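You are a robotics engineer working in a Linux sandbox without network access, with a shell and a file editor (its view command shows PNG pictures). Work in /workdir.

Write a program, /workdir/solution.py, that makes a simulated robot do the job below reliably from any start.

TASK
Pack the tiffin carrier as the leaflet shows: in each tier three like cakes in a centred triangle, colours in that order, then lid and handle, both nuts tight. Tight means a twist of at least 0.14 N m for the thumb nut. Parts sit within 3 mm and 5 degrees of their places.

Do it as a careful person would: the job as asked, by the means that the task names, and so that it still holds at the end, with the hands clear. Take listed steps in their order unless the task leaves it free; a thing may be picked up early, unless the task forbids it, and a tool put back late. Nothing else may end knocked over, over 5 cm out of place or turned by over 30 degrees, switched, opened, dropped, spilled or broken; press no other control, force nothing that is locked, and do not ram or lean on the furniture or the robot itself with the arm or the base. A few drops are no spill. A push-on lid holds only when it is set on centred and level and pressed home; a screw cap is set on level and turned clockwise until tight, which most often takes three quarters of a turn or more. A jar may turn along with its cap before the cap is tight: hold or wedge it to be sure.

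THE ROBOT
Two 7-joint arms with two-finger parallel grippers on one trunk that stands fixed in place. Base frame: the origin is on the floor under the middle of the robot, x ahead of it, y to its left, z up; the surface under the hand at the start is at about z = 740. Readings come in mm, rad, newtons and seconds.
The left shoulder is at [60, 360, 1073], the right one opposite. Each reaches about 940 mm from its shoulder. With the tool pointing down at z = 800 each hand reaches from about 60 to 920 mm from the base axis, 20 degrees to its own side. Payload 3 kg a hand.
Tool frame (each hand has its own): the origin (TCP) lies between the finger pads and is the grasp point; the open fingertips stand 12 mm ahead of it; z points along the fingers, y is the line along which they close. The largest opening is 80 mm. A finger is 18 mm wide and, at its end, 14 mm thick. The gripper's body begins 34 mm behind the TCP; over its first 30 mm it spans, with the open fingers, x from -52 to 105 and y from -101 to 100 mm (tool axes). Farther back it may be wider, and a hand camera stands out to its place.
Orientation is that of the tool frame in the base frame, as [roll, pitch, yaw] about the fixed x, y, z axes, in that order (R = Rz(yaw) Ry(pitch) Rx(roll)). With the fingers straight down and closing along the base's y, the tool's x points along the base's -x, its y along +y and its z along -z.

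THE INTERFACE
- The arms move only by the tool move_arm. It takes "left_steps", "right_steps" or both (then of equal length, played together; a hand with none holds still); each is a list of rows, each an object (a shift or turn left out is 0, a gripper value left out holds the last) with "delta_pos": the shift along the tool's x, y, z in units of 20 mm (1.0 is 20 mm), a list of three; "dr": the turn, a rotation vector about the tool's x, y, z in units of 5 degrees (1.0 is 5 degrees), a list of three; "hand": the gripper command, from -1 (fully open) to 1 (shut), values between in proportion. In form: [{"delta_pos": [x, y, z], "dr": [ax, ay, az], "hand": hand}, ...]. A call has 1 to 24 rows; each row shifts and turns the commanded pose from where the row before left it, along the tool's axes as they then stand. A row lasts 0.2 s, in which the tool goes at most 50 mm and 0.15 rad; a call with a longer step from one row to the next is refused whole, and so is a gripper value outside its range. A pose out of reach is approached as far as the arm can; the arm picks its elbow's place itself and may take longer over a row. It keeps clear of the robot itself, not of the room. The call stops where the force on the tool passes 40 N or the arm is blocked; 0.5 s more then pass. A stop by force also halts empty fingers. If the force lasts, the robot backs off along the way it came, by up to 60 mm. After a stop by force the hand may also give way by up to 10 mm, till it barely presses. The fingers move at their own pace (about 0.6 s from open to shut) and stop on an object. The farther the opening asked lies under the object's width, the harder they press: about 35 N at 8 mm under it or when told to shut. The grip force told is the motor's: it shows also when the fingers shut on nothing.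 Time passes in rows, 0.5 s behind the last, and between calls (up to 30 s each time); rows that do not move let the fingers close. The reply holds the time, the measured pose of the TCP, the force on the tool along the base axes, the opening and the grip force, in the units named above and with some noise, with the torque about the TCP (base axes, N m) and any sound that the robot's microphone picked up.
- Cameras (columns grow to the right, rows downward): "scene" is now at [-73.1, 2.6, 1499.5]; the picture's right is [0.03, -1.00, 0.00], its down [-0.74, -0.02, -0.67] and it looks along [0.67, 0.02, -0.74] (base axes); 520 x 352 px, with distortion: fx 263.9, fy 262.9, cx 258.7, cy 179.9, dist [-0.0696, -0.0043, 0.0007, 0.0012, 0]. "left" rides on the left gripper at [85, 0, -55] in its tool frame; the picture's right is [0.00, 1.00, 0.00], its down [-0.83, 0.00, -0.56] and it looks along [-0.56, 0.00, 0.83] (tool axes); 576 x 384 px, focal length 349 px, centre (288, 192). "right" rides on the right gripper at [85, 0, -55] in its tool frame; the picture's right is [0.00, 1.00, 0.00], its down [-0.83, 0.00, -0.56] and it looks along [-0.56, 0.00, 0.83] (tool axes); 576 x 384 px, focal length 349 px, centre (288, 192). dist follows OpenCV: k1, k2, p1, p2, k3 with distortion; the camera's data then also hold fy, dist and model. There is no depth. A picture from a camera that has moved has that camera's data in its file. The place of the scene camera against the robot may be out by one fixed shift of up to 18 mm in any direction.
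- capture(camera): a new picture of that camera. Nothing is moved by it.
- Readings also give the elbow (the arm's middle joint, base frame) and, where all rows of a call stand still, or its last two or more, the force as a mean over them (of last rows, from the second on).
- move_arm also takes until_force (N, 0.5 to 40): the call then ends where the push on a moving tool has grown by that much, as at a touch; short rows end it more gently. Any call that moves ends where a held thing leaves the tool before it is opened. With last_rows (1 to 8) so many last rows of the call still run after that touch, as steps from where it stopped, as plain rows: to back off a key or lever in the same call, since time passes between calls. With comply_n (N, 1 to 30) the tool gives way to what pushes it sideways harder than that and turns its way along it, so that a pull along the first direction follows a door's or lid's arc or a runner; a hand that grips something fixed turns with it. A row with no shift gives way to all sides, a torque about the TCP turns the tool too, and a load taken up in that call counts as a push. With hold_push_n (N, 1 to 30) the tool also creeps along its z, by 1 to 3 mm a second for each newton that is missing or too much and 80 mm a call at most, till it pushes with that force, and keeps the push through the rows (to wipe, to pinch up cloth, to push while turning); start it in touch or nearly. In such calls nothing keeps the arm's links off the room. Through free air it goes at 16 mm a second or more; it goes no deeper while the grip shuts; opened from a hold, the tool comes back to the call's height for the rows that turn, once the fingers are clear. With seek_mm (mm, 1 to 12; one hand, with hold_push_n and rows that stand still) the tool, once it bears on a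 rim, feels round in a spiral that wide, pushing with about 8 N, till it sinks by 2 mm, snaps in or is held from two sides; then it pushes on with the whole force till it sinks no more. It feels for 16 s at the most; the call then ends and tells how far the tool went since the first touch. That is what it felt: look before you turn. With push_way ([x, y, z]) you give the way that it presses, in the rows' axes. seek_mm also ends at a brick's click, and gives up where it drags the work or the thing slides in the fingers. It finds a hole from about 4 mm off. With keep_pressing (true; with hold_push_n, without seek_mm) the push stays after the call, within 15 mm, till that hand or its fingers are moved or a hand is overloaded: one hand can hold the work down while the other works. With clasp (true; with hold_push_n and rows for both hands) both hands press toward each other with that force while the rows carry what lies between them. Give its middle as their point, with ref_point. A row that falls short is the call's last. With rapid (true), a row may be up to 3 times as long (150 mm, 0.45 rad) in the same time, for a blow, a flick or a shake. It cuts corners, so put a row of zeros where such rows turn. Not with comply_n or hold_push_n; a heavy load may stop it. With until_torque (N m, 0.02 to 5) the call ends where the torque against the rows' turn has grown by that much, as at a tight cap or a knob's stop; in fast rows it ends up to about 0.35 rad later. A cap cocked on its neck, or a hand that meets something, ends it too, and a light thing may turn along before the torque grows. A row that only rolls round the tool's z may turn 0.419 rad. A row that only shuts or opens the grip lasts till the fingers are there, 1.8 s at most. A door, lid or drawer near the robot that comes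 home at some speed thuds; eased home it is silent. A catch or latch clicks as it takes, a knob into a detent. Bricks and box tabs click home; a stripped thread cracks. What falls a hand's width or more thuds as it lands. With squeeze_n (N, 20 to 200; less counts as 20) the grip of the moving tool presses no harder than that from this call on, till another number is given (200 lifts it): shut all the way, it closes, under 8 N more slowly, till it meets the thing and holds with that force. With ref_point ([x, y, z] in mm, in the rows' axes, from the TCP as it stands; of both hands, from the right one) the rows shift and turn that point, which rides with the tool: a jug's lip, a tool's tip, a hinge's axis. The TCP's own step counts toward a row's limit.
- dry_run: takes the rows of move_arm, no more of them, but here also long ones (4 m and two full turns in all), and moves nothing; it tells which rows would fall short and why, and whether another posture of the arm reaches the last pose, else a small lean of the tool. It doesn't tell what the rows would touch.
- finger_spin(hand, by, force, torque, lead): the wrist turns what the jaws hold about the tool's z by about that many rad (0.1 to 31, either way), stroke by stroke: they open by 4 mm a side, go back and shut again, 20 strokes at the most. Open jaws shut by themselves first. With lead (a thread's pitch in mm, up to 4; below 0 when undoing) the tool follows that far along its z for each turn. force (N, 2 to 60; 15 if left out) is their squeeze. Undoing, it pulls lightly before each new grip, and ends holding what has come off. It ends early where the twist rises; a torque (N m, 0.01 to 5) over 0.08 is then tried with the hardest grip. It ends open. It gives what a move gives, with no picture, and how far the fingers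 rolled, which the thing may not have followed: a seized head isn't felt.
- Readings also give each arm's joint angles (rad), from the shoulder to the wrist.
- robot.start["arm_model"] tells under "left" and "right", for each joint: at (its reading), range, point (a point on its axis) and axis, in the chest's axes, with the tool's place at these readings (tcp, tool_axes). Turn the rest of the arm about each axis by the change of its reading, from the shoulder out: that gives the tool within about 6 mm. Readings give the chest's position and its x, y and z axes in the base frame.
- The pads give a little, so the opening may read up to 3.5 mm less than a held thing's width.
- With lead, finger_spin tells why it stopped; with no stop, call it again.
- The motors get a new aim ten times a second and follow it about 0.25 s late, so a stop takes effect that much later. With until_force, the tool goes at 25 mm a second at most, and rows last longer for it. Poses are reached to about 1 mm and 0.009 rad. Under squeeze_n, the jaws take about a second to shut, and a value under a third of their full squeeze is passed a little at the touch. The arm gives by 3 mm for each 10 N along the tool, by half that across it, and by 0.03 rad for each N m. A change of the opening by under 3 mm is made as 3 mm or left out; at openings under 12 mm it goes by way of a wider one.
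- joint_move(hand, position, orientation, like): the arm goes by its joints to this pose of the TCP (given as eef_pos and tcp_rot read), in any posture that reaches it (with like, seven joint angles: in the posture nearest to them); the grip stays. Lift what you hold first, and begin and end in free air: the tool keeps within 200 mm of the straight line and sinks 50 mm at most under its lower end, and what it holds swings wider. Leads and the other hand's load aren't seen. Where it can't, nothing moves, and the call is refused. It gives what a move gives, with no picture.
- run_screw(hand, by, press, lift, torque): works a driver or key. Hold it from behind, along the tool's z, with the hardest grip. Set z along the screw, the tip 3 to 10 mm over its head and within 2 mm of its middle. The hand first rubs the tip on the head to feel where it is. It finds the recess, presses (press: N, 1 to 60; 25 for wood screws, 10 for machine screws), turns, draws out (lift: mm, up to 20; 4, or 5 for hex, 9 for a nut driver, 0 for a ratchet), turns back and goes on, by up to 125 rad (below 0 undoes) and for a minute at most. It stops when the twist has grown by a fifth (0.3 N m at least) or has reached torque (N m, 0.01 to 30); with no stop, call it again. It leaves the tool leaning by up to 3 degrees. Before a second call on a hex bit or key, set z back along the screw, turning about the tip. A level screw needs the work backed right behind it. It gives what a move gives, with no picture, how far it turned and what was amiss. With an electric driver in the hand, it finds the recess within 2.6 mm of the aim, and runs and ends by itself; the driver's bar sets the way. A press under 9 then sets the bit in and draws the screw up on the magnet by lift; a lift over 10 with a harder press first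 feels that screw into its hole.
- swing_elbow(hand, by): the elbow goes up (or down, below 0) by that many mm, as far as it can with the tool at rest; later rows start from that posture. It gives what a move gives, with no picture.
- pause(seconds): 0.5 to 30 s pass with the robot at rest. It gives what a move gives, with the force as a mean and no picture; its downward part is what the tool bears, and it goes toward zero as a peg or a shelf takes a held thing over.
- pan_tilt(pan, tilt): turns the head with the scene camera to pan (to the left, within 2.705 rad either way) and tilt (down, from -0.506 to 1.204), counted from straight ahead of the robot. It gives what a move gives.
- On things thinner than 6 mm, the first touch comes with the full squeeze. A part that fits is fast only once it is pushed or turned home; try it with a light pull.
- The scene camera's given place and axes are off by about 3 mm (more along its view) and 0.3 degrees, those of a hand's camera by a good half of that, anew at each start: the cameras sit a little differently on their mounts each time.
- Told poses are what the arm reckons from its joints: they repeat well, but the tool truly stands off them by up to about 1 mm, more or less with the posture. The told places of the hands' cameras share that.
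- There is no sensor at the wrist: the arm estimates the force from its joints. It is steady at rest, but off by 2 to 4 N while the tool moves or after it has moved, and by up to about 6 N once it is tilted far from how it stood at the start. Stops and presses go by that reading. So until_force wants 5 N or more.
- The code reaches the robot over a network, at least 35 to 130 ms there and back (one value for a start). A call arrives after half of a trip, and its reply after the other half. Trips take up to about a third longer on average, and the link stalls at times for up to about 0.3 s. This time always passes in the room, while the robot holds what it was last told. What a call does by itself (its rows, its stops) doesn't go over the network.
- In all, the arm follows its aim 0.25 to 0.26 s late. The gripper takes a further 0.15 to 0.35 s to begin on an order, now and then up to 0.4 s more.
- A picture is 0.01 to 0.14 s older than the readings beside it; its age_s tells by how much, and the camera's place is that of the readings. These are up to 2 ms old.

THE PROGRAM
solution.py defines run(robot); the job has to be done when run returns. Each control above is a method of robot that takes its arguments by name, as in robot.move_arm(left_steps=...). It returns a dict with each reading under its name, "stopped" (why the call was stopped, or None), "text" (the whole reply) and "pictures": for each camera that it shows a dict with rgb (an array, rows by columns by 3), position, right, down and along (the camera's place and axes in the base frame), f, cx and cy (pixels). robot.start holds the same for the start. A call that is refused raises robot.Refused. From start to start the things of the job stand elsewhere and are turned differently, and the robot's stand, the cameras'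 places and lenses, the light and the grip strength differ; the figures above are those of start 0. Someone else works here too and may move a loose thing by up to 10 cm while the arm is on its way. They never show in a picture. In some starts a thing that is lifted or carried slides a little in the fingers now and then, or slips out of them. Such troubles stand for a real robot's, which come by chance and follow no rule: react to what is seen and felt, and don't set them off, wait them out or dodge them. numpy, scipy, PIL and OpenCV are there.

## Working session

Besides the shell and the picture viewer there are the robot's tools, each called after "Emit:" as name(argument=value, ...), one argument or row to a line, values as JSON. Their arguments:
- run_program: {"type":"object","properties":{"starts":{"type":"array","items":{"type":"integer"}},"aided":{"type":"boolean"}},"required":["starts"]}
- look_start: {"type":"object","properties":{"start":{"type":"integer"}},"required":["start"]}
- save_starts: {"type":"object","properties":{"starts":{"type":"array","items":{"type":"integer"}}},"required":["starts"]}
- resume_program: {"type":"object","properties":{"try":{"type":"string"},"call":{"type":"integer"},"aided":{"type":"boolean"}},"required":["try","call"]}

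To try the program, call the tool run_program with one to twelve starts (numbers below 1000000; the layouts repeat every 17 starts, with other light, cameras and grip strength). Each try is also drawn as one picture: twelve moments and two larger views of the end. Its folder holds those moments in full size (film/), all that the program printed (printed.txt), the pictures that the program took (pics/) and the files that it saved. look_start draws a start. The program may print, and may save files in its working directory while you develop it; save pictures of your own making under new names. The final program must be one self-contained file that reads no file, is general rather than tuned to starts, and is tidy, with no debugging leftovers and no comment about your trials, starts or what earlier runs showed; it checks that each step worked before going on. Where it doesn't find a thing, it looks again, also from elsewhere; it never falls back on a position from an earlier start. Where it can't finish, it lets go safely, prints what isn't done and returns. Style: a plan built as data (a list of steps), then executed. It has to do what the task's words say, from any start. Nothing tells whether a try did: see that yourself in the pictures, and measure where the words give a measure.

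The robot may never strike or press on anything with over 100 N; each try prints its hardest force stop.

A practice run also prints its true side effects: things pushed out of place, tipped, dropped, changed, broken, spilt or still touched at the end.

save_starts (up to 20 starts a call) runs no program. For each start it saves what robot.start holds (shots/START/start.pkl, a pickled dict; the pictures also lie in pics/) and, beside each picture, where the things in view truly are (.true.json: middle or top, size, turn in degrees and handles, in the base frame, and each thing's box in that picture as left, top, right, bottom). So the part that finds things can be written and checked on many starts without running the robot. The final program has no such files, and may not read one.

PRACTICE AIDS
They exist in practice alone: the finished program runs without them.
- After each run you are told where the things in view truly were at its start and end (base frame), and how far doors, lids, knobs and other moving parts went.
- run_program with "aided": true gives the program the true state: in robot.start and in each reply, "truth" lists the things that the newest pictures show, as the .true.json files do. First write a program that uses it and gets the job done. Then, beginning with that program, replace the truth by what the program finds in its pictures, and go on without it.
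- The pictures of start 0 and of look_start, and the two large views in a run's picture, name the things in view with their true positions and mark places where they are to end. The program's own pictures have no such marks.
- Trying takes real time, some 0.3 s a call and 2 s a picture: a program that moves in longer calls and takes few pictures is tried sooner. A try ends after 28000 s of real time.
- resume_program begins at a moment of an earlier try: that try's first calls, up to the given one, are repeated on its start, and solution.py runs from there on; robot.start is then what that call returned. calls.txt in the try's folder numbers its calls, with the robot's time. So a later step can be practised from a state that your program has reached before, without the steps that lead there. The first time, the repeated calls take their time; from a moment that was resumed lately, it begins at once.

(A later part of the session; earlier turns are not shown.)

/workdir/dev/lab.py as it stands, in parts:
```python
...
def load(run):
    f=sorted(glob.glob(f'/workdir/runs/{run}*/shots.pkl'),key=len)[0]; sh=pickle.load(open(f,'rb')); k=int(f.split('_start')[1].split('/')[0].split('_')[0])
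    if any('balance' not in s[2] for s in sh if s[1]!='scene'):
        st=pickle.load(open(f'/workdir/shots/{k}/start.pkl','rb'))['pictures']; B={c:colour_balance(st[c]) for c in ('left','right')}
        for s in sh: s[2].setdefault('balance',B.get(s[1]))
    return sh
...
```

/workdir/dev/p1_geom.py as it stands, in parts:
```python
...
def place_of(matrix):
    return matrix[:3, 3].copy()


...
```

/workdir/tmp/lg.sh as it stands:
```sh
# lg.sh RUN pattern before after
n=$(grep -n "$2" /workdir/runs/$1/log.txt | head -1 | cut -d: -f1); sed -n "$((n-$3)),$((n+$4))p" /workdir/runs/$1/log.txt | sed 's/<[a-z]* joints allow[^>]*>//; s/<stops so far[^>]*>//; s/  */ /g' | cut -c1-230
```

View /workdir/tmp/s.png

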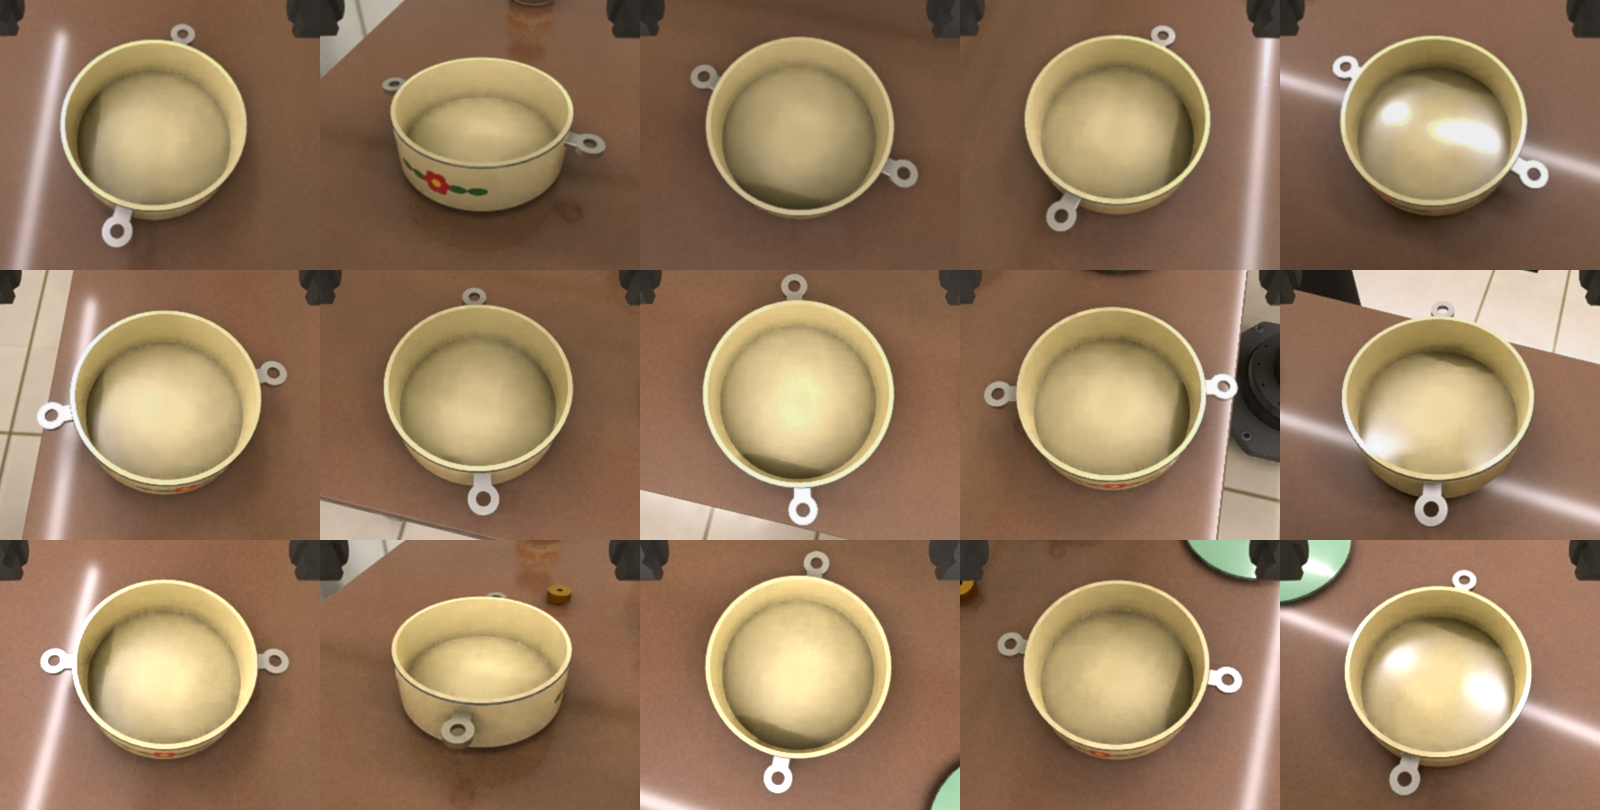

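Emit:
run_program(
  starts=[312,313,314,315,316,317,318,319,320,321,322,323],
)

```text
start 312: the program ran to its end; ended at 1902 s after 890 calls; force stops 0; side effects: none; picture: runs/088_start312/film.png
truly, at the start (base frame, mm): tiffin frame middle [697.0, 47.0, 830.0], turned -15.0 degrees; tiffin tier middle [778.0, 249.0, 763.0], turned -85.0 degrees; ang ku cake middle [472.0, -281.0, 751.0], turned 85.0 degrees; ang ku cake middle [477.0, -194.0, 751.0], turned -178.0 degrees; ang ku cake middle [753.0, -340.0, 751.0], turned -171.0 degrees; tiffin tier middle [811.0, -171.0, 763.0], turned 91.0 degrees; pandan cup cake middle [598.0, -254.0, 757.0], turned -48.0 degrees; pandan cup cake middle [646.0, -341.0, 757.0], turned 156.0 degrees; pandan cup cake middle [670.0, -444.0, 756.0], turned -56.0 degrees; tiffin tier middle [627.0, 471.0, 763.0], turned 109.0 degrees; apam cake middle [512.0, -54.0, 753.0], turned 126.0 degrees; apam cake middle [498.0, 87.0, 753.0], turned 56.0 degrees; apam cake middle [574.0, -389.0, 759.0], turned -99.0 degrees; tiffin lid middle [566.0, 250.0, 755.0], turned -69.0 degrees; tiffin handle middle [565.0, 55.0, 762.0], turned -90.0 degrees; thumb nut middle [877.0, 469.0, 747.0], turned -176.0 degrees
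truly, at the end (base frame, mm): tiffin frame middle [675.0, 47.0, 830.0], turned -60.0 degrees; tiffin tier middle [675.0, 47.0, 771.0], turned -60.0 degrees; tiffin tier middle [675.0, 48.0, 813.0], turned 120.0 degrees; tiffin tier middle [675.0, 47.0, 855.0], turned 120.0 degrees; tiffin lid middle [676.0, 48.0, 889.0], turned -80.0 degrees; tiffin handle middle [675.0, 47.0, 926.0], turned 120.0 degrees; thumb nut middle [715.0, -21.0, 917.0], turned 130.0 degrees; thumb nut middle [635.0, 115.0, 917.0], turned -49.0 degrees
The carrier is packed.

start 313: the program ran to its end; ended at 1886 s after 878 calls; force stops 0; side effects: none; picture: runs/088_start313/film.png
truly, at the start (base frame, mm): tiffin frame middle [708.0, 16.0, 830.0], turned -5.0 degrees; tiffin tier middle [683.0, 197.0, 763.0], turned -177.0 degrees; ang ku cake middle [529.0, -157.0, 757.0], turned 79.0 degrees; ang ku cake middle [723.0, -341.0, 751.0], turned 35.0 degrees; ang ku cake middle [417.0, -227.0, 751.0], turned 75.0 degrees; tiffin tier middle [756.0, -192.0, 763.0], turned 175.0 degrees; pandan cup cake middle [431.0, -337.0, 751.0], turned -153.0 degrees; pandan cup cake middle [443.0, -39.0, 751.0], turned -3.0 degrees; pandan cup cake middle [496.0, -307.0, 757.0], turned -69.0 degrees; tiffin tier middle [569.0, 528.0, 763.0], turned -27.0 degrees; apam cake middle [582.0, -262.0, 759.0], turned -163.0 degrees; apam cake middle [676.0, -418.0, 753.0], turned 179.0 degrees; apam cake middle [498.0, -399.0, 759.0], turned -59.0 degrees; tiffin lid middle [482.0, 315.0, 755.0], turned -171.0 degrees; tiffin handle middle [491.0, 105.0, 762.0], turned 92.0 degrees; thumb nut middle [784.0, 300.0, 747.0], turned 82.0 degrees
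truly, at the end (base frame, mm): tiffin frame middle [669.0, 37.0, 830.0], turned -5.0 degrees; tiffin tier middle [668.0, 36.0, 771.0], turned -5.0 degrees; tiffin tier middle [669.0, 36.0, 813.0], turned -5.0 degrees; tiffin tier middle [668.0, 36.0, 855.0], turned -5.0 degrees; tiffin lid middle [668.0, 36.0, 889.0], turned 164.0 degrees; tiffin handle middle [670.0, 37.0, 926.0], turned -4.0 degrees; thumb nut middle [590.0, 43.0, 917.0], turned 95.0 degrees; thumb nut middle [747.0, 30.0, 917.0], turned 145.0 degrees
handle: the left arm stopped short: stopped in row 5 (left hand): the held thing left the tool; the commanded pose is now the measured one
The carrier is packed.

start 314: the program ran to its end; ended at 1826 s after 823 calls; force stops 0; side effects: none; picture: runs/088_start314/film.png
truly, at the start (base frame, mm): tiffin frame middle [649.0, -11.0, 830.0], turned -92.0 degrees; tiffin tier middle [793.0, 213.0, 763.0], turned 140.0 degrees; ang ku cake middle [793.0, 65.0, 751.0], turned 78.0 degrees; ang ku cake middle [548.0, -241.0, 757.0], turned 91.0 degrees; ang ku cake middle [685.0, -365.0, 751.0], turned -42.0 degrees; tiffin tier middle [806.0, -217.0, 763.0], turned 152.0 degrees; pandan cup cake middle [483.0, -166.0, 751.0], turned -155.0 degrees; pandan cup cake middle [466.0, -272.0, 751.0], turned -78.0 degrees; pandan cup cake middle [798.0, -464.0, 751.0], turned 105.0 degrees; tiffin tier middle [568.0, 436.0, 763.0], turned 164.0 degrees; apam cake middle [585.0, -430.0, 759.0], turned -123.0 degrees; apam cake middle [648.0, -166.0, 758.0], turned 143.0 degrees; apam cake middle [477.0, -339.0, 753.0], turned -78.0 degrees; tiffin lid middle [546.0, 211.0, 755.0], turned -102.0 degrees; tiffin handle middle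 [509.0, 8.0, 762.0], turned 102.0 degrees; thumb nut middle [728.0, 354.0, 747.0], turned 43.0 degrees
truly, at the end (base frame, mm): tiffin frame middle [647.0, -11.0, 830.0], turned -93.0 degrees; tiffin tier middle [647.0, -11.0, 771.0], turned 87.0 degrees; tiffin tier middle [646.0, -11.0, 813.0], turned -93.0 degrees; tiffin tier middle [646.0, -11.0, 855.0], turned 87.0 degrees; tiffin lid middle [645.0, -11.0, 889.0], turned -125.0 degrees; tiffin handle middle [646.0, -11.0, 926.0], turned 88.0 degrees; thumb nut middle [650.0, 68.0, 917.0], turned -15.0 degrees; thumb nut middle [643.0, -89.0, 917.0], turned -146.0 degrees
The carrier is packed.

start 315: the program ran to its end; ended at 2356 s after 1116 calls; force stops 0; side effects: none; picture: runs/088_start315/film.png
truly, at the start (base frame, mm): tiffin frame middle [673.0, 144.0, 830.0], turned -88.0 degrees; tiffin tier middle [769.0, 387.0, 763.0], turned -73.0 degrees; ang ku cake middle [817.0, 166.0, 751.0], turned 42.0 degrees; ang ku cake middle [472.0, -8.0, 751.0], turned 99.0 degrees; ang ku cake middle [669.0, -240.0, 751.0], turned -160.0 degrees; tiffin tier middle [790.0, -78.0, 763.0], turned -169.0 degrees; pandan cup cake middle [482.0, 216.0, 751.0], turned -25.0 degrees; pandan cup cake middle [495.0, 80.0, 751.0], turned -129.0 degrees; pandan cup cake middle [483.0, -231.0, 751.0], turned 157.0 degrees; tiffin tier middle [661.0, 607.0, 763.0], turned 99.0 degrees; apam cake middle [590.0, -289.0, 759.0], turned -54.0 degrees; apam cake middle [518.0, -292.0, 759.0], turned -109.0 degrees; apam cake middle [730.0, -220.0, 753.0], turned -81.0 degrees; tiffin lid middle [573.0, 365.0, 755.0], turned -86.0 degrees; tiffin handle middle [559.0, 165.0, 762.0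], turned -96.0 degrees; thumb nut middle [876.0, 101.0, 747.0], turned 21.0 degrees
truly, at the end (base frame, mm): tiffin frame middle [609.0, 125.0, 830.0], turned -45.0 degrees; tiffin tier middle [609.0, 123.0, 771.0], turned -45.0 degrees; tiffin tier middle [609.0, 124.0, 813.0], turned -45.0 degrees; tiffin tier middle [609.0, 124.0, 855.0], turned 135.0 degrees; tiffin lid middle [608.0, 123.0, 889.0], turned -120.0 degrees; tiffin handle middle [609.0, 123.0, 926.0], turned 135.0 degrees; thumb nut middle [553.0, 181.0, 917.0], turned -105.0 degrees; thumb nut middle [665.0, 69.0, 917.0], turned -7.0 degrees
handle: the left arm stopped short: stopped in row 7 (left hand): the held thing left the tool; the commanded pose is now the measured one
second thumb nut: the right arm stopped short: stopped in row 4 (right hand): the held thing left the tool; the commanded pose is now the measured one
The carrier is packed.

start 316: the program ran to its end; ended at 1851 s after 840 calls; force stops 0; side effects: none; picture: runs/088_start316/film.png
truly, at the start (base frame, mm): tiffin frame middle [690.0, 0.0, 830.0], turned -90.0 degrees; tiffin tier middle [732.0, 205.0, 763.0], turned -79.0 degrees; ang ku cake middle [488.0, 73.0, 751.0], turned 17.0 degrees; ang ku cake middle [483.0, -264.0, 755.0], turned 113.0 degrees; ang ku cake middle [711.0, -442.0, 751.0], turned 69.0 degrees; tiffin tier middle [853.0, -197.0, 763.0], turned 11.0 degrees; pandan cup cake middle [508.0, -1.0, 751.0], turned 67.0 degrees; pandan cup cake middle [556.0, -468.0, 751.0], turned 6.0 degrees; pandan cup cake middle [536.0, -359.0, 757.0], turned 92.0 degrees; tiffin tier middle [617.0, 416.0, 763.0], turned 172.0 degrees; apam cake middle [604.0, -131.0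, 759.0], turned -117.0 degrees; apam cake middle [585.0, -231.0, 759.0], turned 79.0 degrees; apam cake middle [491.0, -100.0, 753.0], turned 76.0 degrees; tiffin lid middle [537.0, 181.0, 755.0], turned -87.0 degrees; tiffin handle middle [582.0, 7.0, 762.0], turned -81.0 degrees; thumb nut middle [836.0, 372.0, 747.0], turned 163.0 degrees
truly, at the end (base frame, mm): tiffin frame middle [689.0, -1.0, 830.0], turned -90.0 degrees; tiffin tier middle [689.0, -2.0, 771.0], turned -90.0 degrees; tiffin tier middle [689.0, 0.0, 813.0], turned 90.0 degrees; tiffin tier middle [690.0, 0.0, 855.0], turned 90.0 degrees; tiffin lid middle [690.0, 0.0, 889.0], turned -87.0 degrees; tiffin handle middle [689.0, 1.0, 926.0], turned -90.0 degrees; thumb nut middle [689.0, -80.0, 917.0], turned 112.0 degrees; thumb nut middle [690.0, 78.0, 917.0], turned -118.0 degrees
The carrier is packed.

start 317: the program ran to its end; ended at 2023 s after 933 calls; force stops 0; side effects: none; picture: runs/088_start317/film.png
truly, at the start (base frame, mm): tiffin frame middle [639.0, -57.0, 830.0], turned -91.0 degrees; tiffin tier middle [768.0, 210.0, 763.0], turned 90.0 degrees; ang ku cake middle [445.0, -286.0, 755.0], turned -8.0 degrees; ang ku cake middle [430.0, -2.0, 751.0], turned -1.0 degrees; ang ku cake middle [728.0, -198.0, 751.0], turned 82.0 degrees; tiffin tier middle [723.0, -439.0, 763.0], turned 3.0 degrees; pandan cup cake middle [809.0, -195.0, 751.0], turned 70.0 degrees; pandan cup cake middle [533.0, -182.0, 757.0], turned 5.0 degrees; pandan cup cake middle [420.0, -422.0, 751.0], turned 118.0 degrees; tiffin tier middle [553.0, 379.0, 763.0], turned 48.0 degrees; apam cake middle [467.0, -101.0, 753.0], turned -95.0 degrees; apam cake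 middle [605.0, -327.0, 756.0], turned 150.0 degrees; apam cake middle [429.0, -203.0, 753.0], turned 108.0 degrees; tiffin lid middle [523.0, 176.0, 755.0], turned -94.0 degrees; tiffin handle middle [531.0, -15.0, 762.0], turned -86.0 degrees; thumb nut middle [640.0, 125.0, 747.0], turned -40.0 degrees
truly, at the end (base frame, mm): tiffin frame middle [638.0, -40.0, 830.0], turned -93.0 degrees; tiffin tier middle [639.0, -41.0, 771.0], turned 87.0 degrees; tiffin tier middle [638.0, -41.0, 813.0], turned 87.0 degrees; tiffin tier middle [639.0, -40.0, 855.0], turned 87.0 degrees; tiffin lid middle [638.0, -40.0, 889.0], turned -110.0 degrees; tiffin handle middle [638.0, -40.0, 926.0], turned -92.0 degrees; thumb nut middle [642.0, 39.0, 917.0], turned -53.0 degrees; thumb nut middle [634.0, -119.0, 917.0], turned 72.0 degrees; kuih board middle [525.0, -335.0, 743.0], turned -90.0 degrees
second thumb nut: the carrier is not where it was
The carrier is packed.

start 318: the program ran to its end; ended at 1874 s after 887 calls; force stops 1, the hardest at 40 N; side effects: none; picture: runs/088_start318/film.png
truly, at the start (base frame, mm): tiffin frame middle [752.0, 35.0, 830.0], turned -162.0 degrees; tiffin tier middle [792.0, 255.0, 763.0], turned -85.0 degrees; ang ku cake middle [658.0, -476.0, 751.0], turned -21.0 degrees; ang ku cake middle [534.0, -199.0, 751.0], turned -67.0 degrees; ang ku cake middle [700.0, -309.0, 755.0], turned -39.0 degrees; tiffin tier middle [783.0, -164.0, 763.0], turned -84.0 degrees; pandan cup cake middle [822.0, -359.0, 751.0], turned -72.0 degrees; pandan cup cake middle [530.0, -294.0, 751.0], turned -82.0 degrees; pandan cup cake middle [737.0, -428.0, 751.0], turned -30.0 degrees; tiffin tier middle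 [750.0, 514.0, 763.0], turned -104.0 degrees; apam cake middle [494.0, -97.0, 753.0], turned 147.0 degrees; apam cake middle [596.0, -357.0, 759.0], turned -159.0 degrees; apam cake middle [675.0, -387.0, 759.0], turned 5.0 degrees; tiffin lid middle [610.0, 297.0, 755.0], turned -88.0 degrees; tiffin handle middle [591.0, 118.0, 762.0], turned -73.0 degrees; thumb nut middle [524.0, 404.0, 747.0], turned -82.0 degrees
truly, at the end (base frame, mm): tiffin frame middle [637.0, 68.0, 830.0], turned -163.0 degrees; tiffin tier middle [637.0, 67.0, 771.0], turned 17.0 degrees; tiffin tier middle [637.0, 69.0, 813.0], turned -163.0 degrees; tiffin tier middle [638.0, 67.0, 855.0], turned -163.0 degrees; tiffin lid middle [638.0, 67.0, 889.0], turned -121.0 degrees; tiffin handle middle [638.0, 68.0, 926.0], turned -162.0 degrees; thumb nut middle [713.0, 91.0, 917.0], turned 145.0 degrees; thumb nut middle [561.0, 45.0, 917.0], turned 43.0 degrees
stand the frame within reach: the left arm stopped short: stopped in row 2 (left hand): the force on the tool passed its limit at 40 N (the readings are from after the stop); the commanded pose is now the measured one
The carrier is packed.

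start 319: the program ran to its end; ended at 1878 s after 832 calls; force stops 1, the hardest at 40 N; side effects: none; picture: runs/088_start319/film.png
truly, at the start (base frame, mm): tiffin frame middle [750.0, 130.0, 830.0], turned -178.0 degrees; tiffin tier middle [781.0, 324.0, 763.0], turned -85.0 degrees; ang ku cake middle [482.0, 74.0, 751.0], turned 177.0 degrees; ang ku cake middle [627.0, -106.0, 757.0], turned -165.0 degrees; ang ku cake middle [679.0, -290.0, 751.0], turned -51.0 degrees; tiffin tier middle [761.0, -131.0, 763.0], turned -98.0 degrees; pandan cup cake middle [679.0, 17.0, 751.0], turned -172.0 degrees; pandan cup cake middle [490.0, 148.0, 751.0], turned 47.0 degrees; pandan cup cake middle [846.0, -340.0, 751.0], turned 103.0 degrees; tiffin tier middle [612.0, 557.0, 763.0], turned -134.0 degrees; apam cake middle [554.0, -46.0, 759.0], turned -139.0 degrees; apam cake middle [450.0, -292.0, 753.0], turned 45.0 degrees; apam cake middle [523.0, -326.0, 759.0], turned -106.0 degrees; tiffin lid middle [586.0, 341.0, 755.0], turned 33.0 degrees; tiffin handle middle [586.0, 143.0, 762.0], turned -75.0 degrees; thumb nut middle [772.0, 552.0, 747.0], turned -30.0 degrees
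truly, at the end (base frame, mm): tiffin frame middle [603.0, 150.0, 830.0], turned 139.0 degrees; tiffin tier middle [604.0, 150.0, 771.0], turned -41.0 degrees; tiffin tier middle [603.0, 151.0, 813.0], turned -40.0 degrees; tiffin tier middle [603.0, 149.0, 855.0], turned 139.0 degrees; tiffin lid middle [604.0, 150.0, 889.0], turned -8.0 degrees; tiffin handle middle [604.0, 150.0, 926.0], turned 140.0 degrees; thumb nut middle [544.0, 202.0, 917.0], turned -30.0 degrees; thumb nut middle [663.0, 98.0, 917.0], turned -43.0 degrees
stand the frame within reach: the left arm stopped short: stopped in row 2 (left hand): the force on the tool passed its limit at 40 N (the readings are from after the stop); the commanded pose is now the measured one
The carrier is packed.

start 320: the program ran to its end; ended at 2902 s after 1540 calls; force stops 0; side effects: none; picture: runs/088_start320/film.png
truly, at the start (base frame, mm): tiffin frame middle [721.0, 43.0, 830.0], turned 89.0 degrees; tiffin tier middle [755.0, 272.0, 763.0], turned -81.0 degrees; ang ku cake middle [492.0, -349.0, 757.0], turned -92.0 degrees; ang ku cake middle [629.0, -413.0, 751.0], turned -25.0 degrees; ang ku cake middle [518.0, -10.0, 751.0], turned 36.0 degrees; tiffin tier middle [748.0, -128.0, 763.0], turned 180.0 degrees; pandan cup cake middle [702.0, -272.0, 751.0], turned -6.0 degrees; pandan cup cake middle [611.0, -273.0, 751.0], turned 146.0 degrees; pandan cup cake middle [431.0, -146.0, 751.0], turned 72.0 degrees; tiffin tier middle [536.0, 531.0, 763.0], turned 128.0 degrees; apam cake middle [428.0, 7.0, 753.0], turned -111.0 degrees; apam cake middle [517.0, -445.0, 753.0], turned -88.0 degrees; apam cake middle [810.0, -229.0, 753.0], turned 100.0 degrees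; tiffin lid middle [518.0, 220.0, 755.0], turned 21.0 degrees; tiffin handle middle [522.0, 65.0, 762.0], turned -3.0 degrees; thumb nut middle [685.0, 463.0, 747.0], turned 73.0 degrees
truly, at the end (base frame, mm): tiffin frame middle [679.0, 45.0, 830.0], turned 89.0 degrees; tiffin tier middle [678.0, 45.0, 771.0], turned -91.0 degrees; tiffin tier middle [679.0, 46.0, 813.0], turned -91.0 degrees; tiffin tier middle [679.0, 46.0, 855.0], turned 89.0 degrees; tiffin lid middle [679.0, 46.0, 889.0], turned 8.0 degrees; tiffin handle middle [679.0, 45.0, 926.0], turned 89.0 degrees; thumb nut middle [680.0, 124.0, 917.0], turned 20.0 degrees; thumb nut middle [418.0, -296.0, 747.0], turned 46.0 degrees
second thumb nut: no thumb nut stands ready
second thumb nut: the thumb nut is not under the hand
second thumb nut: the thumb nut is not under the hand
second thumb nut: the thumb nut is not under the hand
second thumb nut: the thumb nut is not under the hand
second thumb nut: the thumb nut is not under the hand
second thumb nut: the thumb nut is not under the hand
second thumb nut: the thumb nut is not under the hand
second thumb nut: the thumb nut is not under the hand
second thumb nut: the thumb nut is not under the hand
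Not done: second thumb nut

start 321: the program ran to its end; ended at 1975 s after 943 calls; force stops 0; side effects: none; picture: runs/088_start321/film.png
truly, at the start (base frame, mm): tiffin frame middle [740.0, 0.0, 830.0], turned -90.0 degrees; tiffin tier middle [823.0, 195.0, 763.0], turned 165.0 degrees; ang ku cake middle [860.0, -105.0, 751.0], turned 153.0 degrees; ang ku cake middle [544.0, -36.0, 751.0], turned -144.0 degrees; ang ku cake middle [529.0, -129.0, 751.0], turned -88.0 degrees; tiffin tier middle [838.0, -274.0, 763.0], turned -98.0 degrees; pandan cup cake middle [772.0, -140.0, 751.0], turned 100.0 degrees; pandan cup cake middle [590.0, -449.0, 756.0], turned -21.0 degrees; pandan cup cake middle [708.0, -458.0, 754.0], turned -119.0 degrees; tiffin tier middle [713.0, 437.0, 763.0], turned -42.0 degrees; apam cake middle [661.0, -163.0, 759.0], turned -55.0 degrees; apam cake middle [518.0, -194.0, 753.0], turned 67.0 degrees; apam cake middle [657.0, -282.0, 759.0], turned 88.0 degrees; tiffin lid middle [604.0, 230.0, 755.0], turned -91.0 degrees; tiffin handle middle [624.0, 51.0, 762.0], turned -77.0 degrees; thumb nut middle [874.0, 340.0, 747.0], turned -157.0 degrees
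truly, at the end (base frame, mm): tiffin frame middle [678.0, 42.0, 830.0], turned -92.0 degrees; tiffin tier middle [677.0, 42.0, 771.0], turned 88.0 degrees; tiffin tier middle [678.0, 43.0, 813.0], turned -92.0 degrees; tiffin tier middle [678.0, 42.0, 855.0], turned -92.0 degrees; tiffin lid middle [677.0, 42.0, 889.0], turned -103.0 degrees; tiffin handle middle [677.0, 42.0, 926.0], turned -92.0 degrees; thumb nut middle [675.0, -37.0, 917.0], turned 151.0 degrees; thumb nut middle [681.0, 121.0, 917.0], turned 90.0 degrees
The carrier is packed.

start 322: the program ran to its end; ended at 1865 s after 858 calls; force stops 0; side effects: none; picture: runs/088_start322/film.png
truly, at the start (base frame, mm): tiffin frame middle [602.0, 39.0, 830.0], turned -86.0 degrees; tiffin tier middle [655.0, 278.0, 763.0], turned -113.0 degrees; ang ku cake middle [737.0, -30.0, 751.0], turned -54.0 degrees; ang ku cake middle [518.0, -226.0, 757.0], turned 19.0 degrees; ang ku cake middle [545.0, -499.0, 751.0], turned -48.0 degrees; tiffin tier middle [685.0, -176.0, 763.0], turned 104.0 degrees; pandan cup cake middle [537.0, -290.0, 757.0], turned 164.0 degrees; pandan cup cake middle [612.0, -407.0, 751.0], turned 73.0 degrees; pandan cup cake middle [474.0, -79.0, 757.0], turned 119.0 degrees; tiffin tier middle [435.0, 445.0, 763.0], turned 15.0 degrees; apam cake middle [398.0, -397.0, 757.0], turned 41.0 degrees; apam cake middle [376.0, -63.0, 753.0], turned -58.0 degrees; apam cake middle [656.0, -332.0, 753.0], turned 41.0 degrees; tiffin lid middle [474.0, 246.0, 755.0], turned -88.0 degrees; tiffin handle middle [445.0, 67.0, 762.0], turned 50.0 degrees; thumb nut middle [813.0, 286.0, 747.0], turned -99.0 degrees
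truly, at the end (base frame, mm): tiffin frame middle [580.0, 42.0, 830.0], turned -89.0 degrees; tiffin tier middle [580.0, 42.0, 771.0], turned -89.0 degrees; tiffin tier middle [580.0, 43.0, 813.0], turned 91.0 degrees; tiffin tier middle [580.0, 42.0, 855.0], turned -89.0 degrees; tiffin lid middle [580.0, 43.0, 889.0], turned -106.0 degrees; tiffin handle middle [580.0, 42.0, 926.0], turned 91.0 degrees; thumb nut middle [582.0, -37.0, 917.0], turned -164.0 degrees; thumb nut middle [578.0, 121.0, 917.0], turned 46.0 degrees
The carrier is packed.

start 323: the program ran to its end; ended at 1844 s after 798 calls; force stops 0; side effects: none; picture: runs/088_start323/film.png
truly, at the start (base frame, mm): tiffin frame middle [643.0, 101.0, 830.0], turned -92.0 degrees; tiffin tier middle [695.0, 310.0, 763.0], turned -78.0 degrees; ang ku cake middle [422.0, 40.0, 751.0], turned -162.0 degrees; ang ku cake middle [785.0, -260.0, 751.0], turned -114.0 degrees; ang ku cake middle [414.0, -215.0, 751.0], turned -58.0 degrees; tiffin tier middle [718.0, -113.0, 763.0], turned -94.0 degrees; pandan cup cake middle [573.0, -229.0, 757.0], turned -112.0 degrees; pandan cup cake middle [417.0, -132.0, 751.0], turned 4.0 degrees; pandan cup cake middle [685.0, -339.0, 751.0], turned 87.0 degrees; tiffin tier middle [828.0, 552.0, 763.0], turned -171.0 degrees; apam cake middle [416.0, 145.0, 753.0], turned 149.0 degrees; apam cake middle [717.0, -273.0, 753.0], turned 84.0 degrees; apam cake middle [537.0, -60.0, 759.0], turned -111.0 degrees; tiffin lid middle [493.0, 315.0, 755.0], turned -117.0 degrees; tiffin handle middle [503.0, 95.0, 762.0], turned -110.0 degrees; thumb nut middle [859.0, 350.0, 747.0], turned 42.0 degrees
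truly, at the end (base frame, mm): tiffin frame middle [644.0, 100.0, 830.0], turned -92.0 degrees; tiffin tier middle [644.0, 99.0, 771.0], turned -91.0 degrees; tiffin tier middle [644.0, 100.0, 813.0], turned -91.0 degrees; tiffin tier middle [644.0, 100.0, 855.0], turned 88.0 degrees; tiffin lid middle [644.0, 100.0, 889.0], turned -139.0 degrees; tiffin handle middle [644.0, 100.0, 926.0], turned -91.0 degrees; thumb nut middle [642.0, 21.0, 917.0], turned -60.0 degrees; thumb nut middle [646.0, 178.0, 917.0], turned 91.0 degrees
The carrier is packed.
```

```bash
cd /workdir; grep -n "TROUBLE" runs/088_start320/notes.txt | head -3; n=$(grep -n "TROUBLE" runs/088_start320/notes.txt | head -1 | cut -d: -f1); sed -n "$((n-14)),$((n+26))p" runs/088_start320/notes.txt | sed 's/  */ /g' | cut -c1-170; echo; for s in 318 319; do sh tmp/lg.sh 088_start$s "passed its limit" 7 1; echo; done; grep -n -B8 -A8 TROUBLE runs/088_start317/notes.txt | sed 's/  */ /g' | cut -c1-170
```

```text
423:TROUBLE 1513.0 no thumb nut stands ready
435:TROUBLE 1635.2 the thumb nut is not under the hand
447:TROUBLE 1798.8 the thumb nut is not under the hand
[140] 1426s l stroke gap 40.2 grip 0.0 Fz -2.1 1.99
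 None
[140] 1438s l stroke gap 40.2 grip 0.1 Fz 1.2 1.99
 None
[140] 1451s l stroke gap 40.0 grip 0.0 Fz 1.7 1.99
 None
[140] 1464s l stroke gap 40.2 grip 0.0 Fz 0.3 1.99
 None
[140] 1483s l stroke gap 40.2 grip 0.1 Fz -0.9 1.41
 the twist at the wrist rose to the torque asked for
[140] 1500s l stroke gap 41.0 grip 0.0 Fz 0.4 0.21
 the twist at the wrist rose to the torque asked for
[142] 1513s l nut gap 41.0 grip 0.1 Fz -1.3 thumb nut [680.64 125.07 910.47] yaw -90.3 in hand [ 1.26 1.41 59.83] tilt 0.0 sup 1.00/152
 handle [679.65 45.24 904.01] yaw -91.0 in hand [-41.78 -65.84 66.17] tilt 0.2 sup 0.92/309
TROUBLE 1513.0 no thumb nut stands ready
[154] 1564s l carrier gap 80.0 grip 0.1 Fz 1.0 frame [678.56 45.69 740.7 ] yaw -90.9 tilt 0.2 sup 0.88/152
 lid [679.14 46.76 874.7 ] yaw -91.2 tilt 0.1 sup 0.93/270
 handle [679.82 45.93 904.27] yaw -90.9 tilt 0.8 sup 0.96/441
[159] 1592s r under gap 44.0 grip 0.1 Fz 0.7 thumb nut [ 417.16 -294.34 740. ] yaw 94.6 in hand [-46.37 -0.4 51.63] tilt 0.0 sup 0.82/138
 thumb nut [ 420.08 -296.23 739.86] yaw 90.0 in hand [-48.88 -0.38 49.22] tilt 0.0 sup 0.56/49
[162] 1606s r under gap 44.0 grip 0.0 Fz -0.4 thumb nut [ 417.17 -294.18 740. ] yaw 95.7 in hand [-46.22 0.26 51.04] tilt 0.0 sup 0.82/138
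 thumb nut [ 420.04 -295.55 739.88] yaw 104.7 in hand [-48.5 0.68 48.85] tilt 0.0 sup 0.59/51
[165] 1621s r under gap 44.0 grip 0.2 Fz 1.0 thumb nut [ 416.89 -294.19 740. ] yaw 95.0 in hand [-45.83 0.38 51.86] tilt 0.0 sup 0.82/138
 thumb nut [ 420.05 -295.98 739.87] yaw 90.3 in hand [-48.45 0.62 49.34] tilt 0.0 sup 0.59/51
[168] 1635s r under gap 44.0 grip 0.1 Fz 0.0 thumb nut [ 417.31 -294.35 740. ] yaw 94.4 in hand [-45.77 -0.15 51.93] tilt 0.0 sup 0.82/138
 thumb nut [ 419.98 -296.1 739.88] yaw 89.5 in hand [-48.08 -0.16 49.72] tilt 0.0 sup 0.57/50
TROUBLE 1635.2 the thumb nut is not under the hand
[180] 1684s l carrier gap 80.0 grip 0.1 Fz 0.6 frame [679.12 46.05 740.72] yaw -91.4 tilt 0.2 sup 0.92/153
 lid [679.24 46.6 874.7 ] yaw -91.1 tilt 0.1 sup 0.94/269
 handle [679.93 45.76 904.27] yaw -90.9 tilt 0.9 sup 0.95/437
[185] 1715s r under gap 44.0 grip 0.0 Fz 0.7 thumb nut [ 416.54 -294.31 740. ] yaw 99.0 in hand [25.81 0.25 64.49] tilt 0.0 sup 0.82/137
 thumb nut [ 421.84 -297.76 739.41] yaw 102.2 in hand [31.82 0.12 62.43] tilt 0.0 sup 0.58/44
[188] 1741s r under gap 44.0 grip 0.0 Fz 0.1 thumb nut [ 416.93 -294.23 740. ] yaw 95.6 in hand [25.94 0.11 64.65] tilt 0.0 sup 0.82/137
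 thumb nut [ 422.94 -299.4 739.75] yaw 95.1 in hand [33.22 1.05 61.64] tilt 0.0 sup 0.51/39
[191] 1767s r under gap 44.0 grip 0.1 Fz 0.8 thumb nut [ 416.85 -294.3 740. ] yaw 99.3 in hand [26.06 0.28 64.81] tilt 0.0 sup 0.82/137
 thumb nut [ 422.86 -299.02 739.42] yaw 97.2 in hand [33.26 0.81 62.22] tilt 0.0 sup 0.53/40
[194] 1799s r under gap 44.0 grip 0.0 Fz 1.1 thumb nut [ 417.24 -294.09 740. ] yaw 94.7 in hand [25.8 -0.28 65.13] tilt 0.0 sup 0.82/137
 thumb nut [ 422.14 -298.02 739.27] yaw 94.3 in hand [31.82 0.23 63.27] tilt 0.0 sup 0.60/45
TROUBLE 1798.8 the thumb nut is not under the hand
[206] 1850s l carrier gap 80.0 grip 0.0 Fz 1.5 frame [678.45 45.68 740.82] yaw -91.0 tilt 0.2 sup 0.89/144
 lid [679.05 46.67 874.74] yaw -91.1 tilt 0.2 sup 0.94/270

[22] 145.8 l move_arm n10 {'until_force': 8} -> [696.8 64.4 764.2] h -117.6 t 14.1 F [0.2 0.7 0.9] M [-0.06 -0.02 0.07] gap 23.9 grip 0.0 
[22] 146.8 l move_arm n2 -> [697.2 64.1 765.9] h -117.1 t 13.8 F [-0.1 0.3 0.8] M [-0.12 -0.05 0.08] gap 23.9 grip 0.1 
[22] 148.7 l move_arm n7 {'until_force': 6} -> [696.9 64.3 762. ] h -117.1 t 14.0 F [0.5 0.1 4. ] M [-0.02 0.11 0.06] gap 23.8 grip 0.1 
[22] 150.1 l move_arm n2 [0.0] -> [697.1 64.4 762. ] h -116.9 t 14.0 F [0.5 0.4 3.8] M [-0.04 0.11 0.18] gap 3.1 grip 36.0 
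[22] 151.0 l move_arm n2 -> [697.1 64.4 762. ] h -116.9 t 14.0 F [0.3 0.3 4.1] M [-0.04 0.1 0.18] gap 3.1 grip 35.7 
[22] 152.4 l move_arm n4 -> [681.1 70.9 761.9] h -117.2 t 14.0 F [ 3. -0.6 3.4] M [ 0.19 -0.03 0.09] gap 2.9 grip 35.4 
[22] 153.7 l move_arm n4 -> [663.4 77.7 762.1] h -117.1 t 14.1 F [ 3.5 -1.3 4.3] M [ 0.37 -0.07 -0.02] gap 2.9 grip 36.0 
[22] 154.6 l move_arm n4 -> [662.1 78. 762. ] h -117.0 t 14.1 F [-0.2 1.5 2.5] M [ 0.19 -0.1 0.03] gap 2.9 grip 35.9 stopped in row 2 (left hand): the force on the tool passed its limit at 40 N (the readings are from after the 
[22] 155.7 l move_arm n2 [11.9] -> [663.3 77.6 762.2] h -117.0 t 14.1 F [ 0.1 -0.3 0.8] M [ 0.07 -0.13 0. ] gap 11.9 grip 0.0 

[21] 137.0 l move_arm n3 -> [725.9 189.1 812.4] h 21.8 t 13.6 F [ 1.4 -0.2 1.8] M [0.07 0.27 0.13] gap 79.9 grip 0.0 
[21] 139.2 l move_arm n2 [24.0] -> [725.9 189. 812.4] h 21.8 t 13.6 F [ 1.3 -0.3 1.8] M [0.08 0.25 0.14] gap 23.9 grip 0.2 
[22] 140.9 l move_arm n4 -> [726.3 189.5 790.7] h 21.7 t 14.1 F [ 2. -0.1 2. ] M [0.13 0.07 0.01] gap 23.9 grip 0.0 
[22] 143.5 l move_arm n10 {'until_force': 8} -> [726.6 188.4 766.1] h 21.3 t 13.7 F [ 1.6 -1.4 2.2] M [0.32 0.29 0.17] gap 23.9 grip 0.1 
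[22] 145.5 l move_arm n7 {'until_force': 6} -> [726.9 188.9 762.2] h 21.3 t 13.7 F [ 0.4 -0.2 4. ] M [0.06 0.19 0.23] gap 23.9 grip 0.1 
[22] 146.9 l move_arm n2 [0.0] -> [726.8 189. 762.3] h 22.0 t 13.6 F [ 2.7 -0.1 3.6] M [0.27 0.23 0.24] gap 3.9 grip 27.6 
[22] 148.0 l move_arm n2 -> [726.8 189. 762.3] h 22.0 t 13.6 F [ 2.9 -0.1 3.7] M [0.22 0.3 0.22] gap 3.9 grip 28.2 
[22] 148.9 l move_arm n3 -> [724.2 190.1 762.3] h 21.0 t 13.9 F [-0.5 -0.3 1.4] M [0.33 0.13 0.07] gap 3.9 grip 28.2 stopped in row 2 (left hand): the force on the tool passed its limit at 40 N (the readings are from after the 
[22] 150.1 l move_arm n2 [12.9] -> [725.2 190. 762.3] h 21.0 t 13.9 F [ 0.8 0.3 -0.3] M [ 0.18 0.2 -0.02] gap 12.9 grip 0.1 

437-[150] 1645s r taken gap 25.0 grip 22.0 Fz -0.3 thumb nut [ 738.82 -279.71 740. ] yaw -0.0 in hand [ 0.3 -0.26 15.3 ] tilt 0.0 sup 1.00/228
438- 4.51
439-[151] 1651s r sight gap 25.0 grip 21.9 Fz 2.4 thumb nut [ 631.39 -117.84 937. ] yaw 37.3 in hand [ 0.3 -0.26 15.3 ] tilt 0.1 sup 1.00/228
440- thumb nut [ 630.83 -118.06 937.51] yaw 37.3 in hand [ 0.54 0.29 14.79] tilt 0.1 sup 0.97/62
441- thumb nut [ 630.97 -114.76 935.66] yaw 37.3 in hand [-2.76 0.29 16.63] tilt 1.9 sup 0.95/61
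442-[151] 1651s l carrier gap 33.1 grip 0.0 Fz -1.1 frame [635.99 -38.67 739.42] yaw -93.7 tilt 0.2 sup 0.55/85
443- lid [637.35 -38.33 874.68] yaw -92.3 tilt 0.0 sup 0.94/76
444- handle [636.95 -39.3 903.71] yaw -92.2 tilt 0.9 sup 0.91/81
445:TROUBLE 1650.7 the carrier is not where it was
446-[163] 1708s l carrier gap 79.9 grip 0.1 Fz -0.7 frame [637.09 -37.82 739.44] yaw -93.6 tilt 0.2 sup 0.66/65
447- lid [636.89 -38.67 874.6 ] yaw -92.1 tilt 0.1 sup 0.90/257
448- handle [636.59 -39.23 904.01] yaw -92.3 tilt 1.5 sup 0.97/449
449-[164] 1714s l upturned? gap 79.9 grip 0.1 Fz -0.1 thumb nut [ 720.41 -279.55 740.21] yaw -0.0 tilt 0.0 sup 1.00/76
450- thumb nut [ 722.69 -279.25 740.75] yaw -0.0 tilt 0.0 sup 0.61/57
451-[166] 1720s l carrier gap 79.9 grip 0.0 Fz -0.4 frame [638.11 -39.66 739.38] yaw -93.6 tilt 0.1 sup 0.91/89
452- lid [636.96 -38.77 874.46] yaw -92.1 tilt 0.1 sup 0.87/245
453- handle [636.69 -39.33 903.81] yaw -92.3 tilt 1.8 sup 0.95/442
```

```bash
cd /workdir; cat tmp/t133.py; python3 - <<'E'
exec(open('/workdir/dev/lab.py').read())
sh=load('088_start320')
for i in (12,140,154,159):
    print(i,[(n,place_of(p).round(1)) for n,p,pk,l in sh[i][2]['things'] if 'nut' in n or n=='tray'])
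E
python3 tmp/t133.py 088_start320 "[6,7,150,151,157,158,159,185]" "(418,-296,747)"
```

```text
exec(open('/workdir/dev/lab.py').read())
sh=load(sys.argv[1]); ims=[]; p=vec(*eval(sys.argv[3]))[None]
for i in eval(sys.argv[2]):
    v=view(sh[i])
    if v.shows(p)[0]:
        u=v.project(p)[0]; im=np.clip(v.rgb[...,::-1],0,255).astype(np.uint8); z=300/45*norm(p[0]-v.eye)/349
        M=np.array([[z,0,150-z*u[0]],[0,z,150-z*u[1]]]); c=cv2.warpAffine(im,M,(300,300),flags=cv2.INTER_CUBIC)[::-1,::-1].copy()
        cv2.putText(c,str(i),(5,25),0,.8,(0,255,255),2); ims.append(c)
tile(ims,min(5,len(ims)))
12 [('tray', array([ 522., -234.,  740.])), ('thumb nut', array([683.1, 463.8, 740. ])), ('thumb nut', array([ 415.4, -294.6,  740. ]))]
140 [('tray', array([ 522., -234.,  740.])), ('thumb nut', array([680.7, 123.5, 916.5])), ('thumb nut', array([ 417.2, -294.3,  740. ]))]
154 [('thumb nut', array([680.1, 125.6, 910.5])), ('tray', array([ 524., -232.,  740.])), ('thumb nut', array([ 418. , -295.6,  740. ]))]
159 [('thumb nut', array([680.1, 125.6, 910.5])), ('tray', array([ 524., -232.,  740.])), ('thumb nut', array([ 417.2, -294.3,  740. ]))]
```

View /workdir/tmp/s.png

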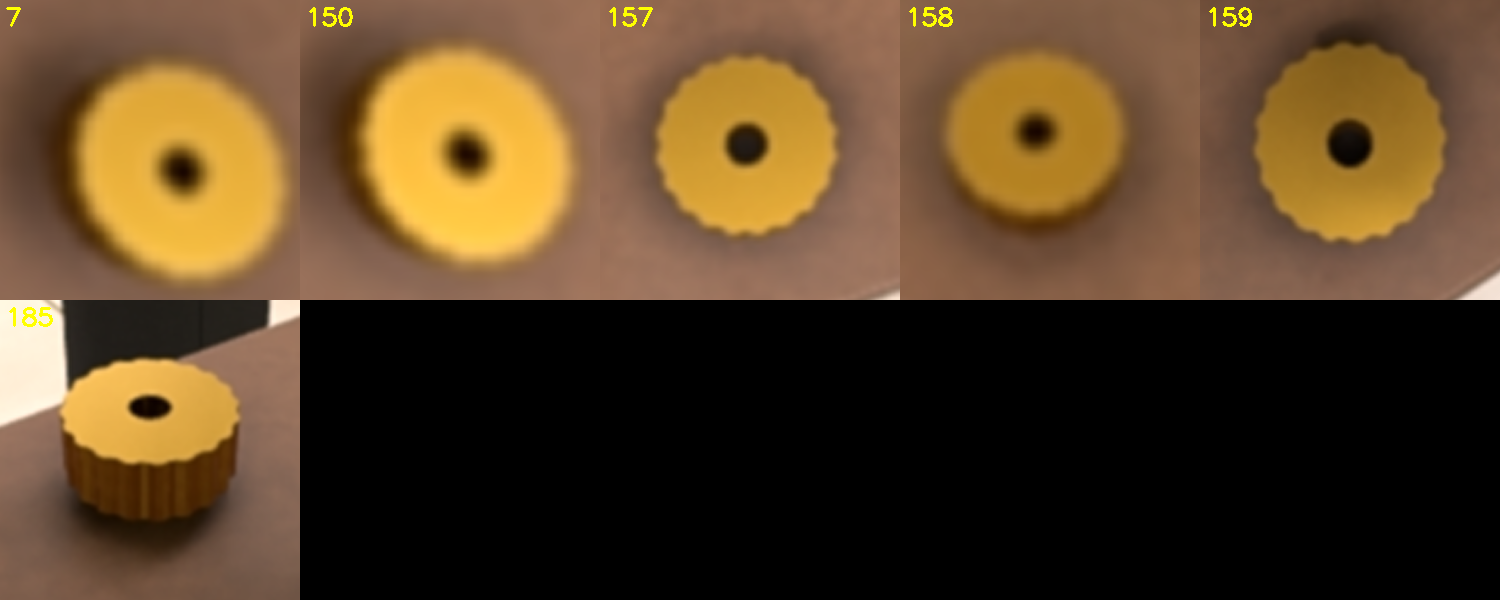

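```bash
cd /workdir; cat tmp/t124.py; sed -n 60,100p dev/lab.py; ls -d runs/*/shots.pkl | wc -l; ls -d runs/*/shots.pkl | cut -d/ -f2 | cut -c1-3 | uniq -c | tr '\n' ' '; ls -la runs/080_start204 runs/088_start320 | head -30
```

```text
exec(open('/workdir/dev/lab.py').read())
for run in sys.argv[1:]:
    sh=load(run)[:8]
    R=room_at(sh[0]); V=[view(x) for x in sh]; R.read_survey(V)
    W={}
    for t in R.things: W.setdefault(t.kind.name,[]).append((t.likeness,t.support))
    print(run[-8:],R.missing(),' '.join('%s %.2f%s'%(k[:1]+k[-4:],min(x[0] for x in v),'/%.2f'%min(x[1] for x in v) if v[0][1] else '') for k,v in W.items() if min(x[0] for x in v)<0.7 or 0<min(x[1] for x in v)<0.75),flush=True)
def survey_shots(k): return load(f'{"009" if k<9 else "010"}_start{k}')
def true_things(shots):
    out=[]
    for s in shots:
        for t in s[2].get('truth',[]):
            if not any(u['name']==t['name'] and norm(np.subtract(u['centre'],t['centre']))<12 for u in out): out.append(t)
    return out
KEY={'frame':'frame','green tier':'tier','pink tier':'tier','cream tier':'tier','lid':'lid','handle':'handle','thumb nut':'nut','red cake':'ang','green cake':'pandan','yellow cake':'apam'}
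def match(thing,T):
    c=[t for t in T if KEY.get(thing.kind.name,'#') in t['name']]
    if not c: return None
    t=min(c,key=lambda t:norm(vec(*t['centre'][:2])-thing.place[:2]))
    return np.r_[thing.place[:2]-t['centre'][:2],thing.place[2]-(t['centre'][2]-t['size'][2]/2),wrap(yaw_of(thing.pose)-t['yaw'],180) if thing.kind.period else 0]
KINDS={k.name:k for k in STOCK}
class FakeRobot:
    def __init__(s,state):
        s.start={'chest position':[0,0,1073],'pictures':{c:{'rgb':np.zeros((8,8,3),np.uint8),'f':349,'cx':288,'cy':192,'right':[0,1,0],'down':[1,0,0],'along':[0,0,-1],'position':[500,0,1000]} for c in ('left','right')},**state}
def room_at(shot,cls=None):
    r=shot[2]; H=(cls or Packer)(FakeRobot(r['state']))
    for n,p,packed,held in r['things']:
        t=Thing(KINDS[n],p); H.things.append(t)
        if packed: H.packed.append(t)
        if held: H.held=t
    H.table_top=np.float32([[390,-620],[1090,-620],[1090,680],[390,680]]).reshape(-1,1,2)
    return H
def LOG(*a): pass
115
      1 003       1 004       1 005       1 006       1 007       1 008       9 009       8 010       1 011       1 013       1 014       1 015       1 016       1 017       2 020       2 023       2 024       2 027       2 028       1 032       1 034       1 035       1 036       1 037       1 038       1 039       1 040       1 041       1 042       1 043       1 044       1 045       1 051       1 052       3 054       1 056       1 057       4 058       4 060       3 061       4 062       1 065       1 066      12 077       1 079       1 081       1 082      12 087      12 088 runs/080_start204:
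total 1860
drwxr-xr-x   2 agent agent    4096 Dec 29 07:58 .
drwxr-xr-x 242 agent agent   12288 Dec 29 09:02 ..
-rw-r--r--   1 agent agent   34626 Jan  1  1970 calls.txt
-rw-r--r--   1 agent agent 1471857 Jan  1  1970 film.png
-rw-r--r--   1 agent agent  218413 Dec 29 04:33 log.txt
-rw-r--r--   1 agent agent   42005 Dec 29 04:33 notes.txt
-rw-r--r--   1 agent agent     677 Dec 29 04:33 printed.txt
-rw-r--r--   1 agent agent  102401 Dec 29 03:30 solution.py

runs/088_start320:
total 260856
drwxr-xr-x   4 agent agent      4096 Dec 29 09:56 .
drwxr-xr-x 242 agent agent     12288 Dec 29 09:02 ..
-rw-r--r--   1 agent agent     33268 Jan  1  1970 calls.txt
drwxr-xr-x   2 agent agent      4096 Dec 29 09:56 film
-rw-r--r--   1 agent agent   1503290 Jan  1  1970 film.png
-rw-r--r--   1 agent agent    221299 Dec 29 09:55 log.txt
-rw-r--r--   1 agent agent     46200 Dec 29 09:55 notes.txt
drwxr-xr-x   2 agent agent     36864 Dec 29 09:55 pics
-rw-r--r--   1 agent agent       557 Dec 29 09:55 printed.txt
-rw-r--r--   1 agent agent 265116067 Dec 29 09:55 shots.pkl
-rw-r--r--   1 agent agent    107468 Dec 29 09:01 solution.py
```

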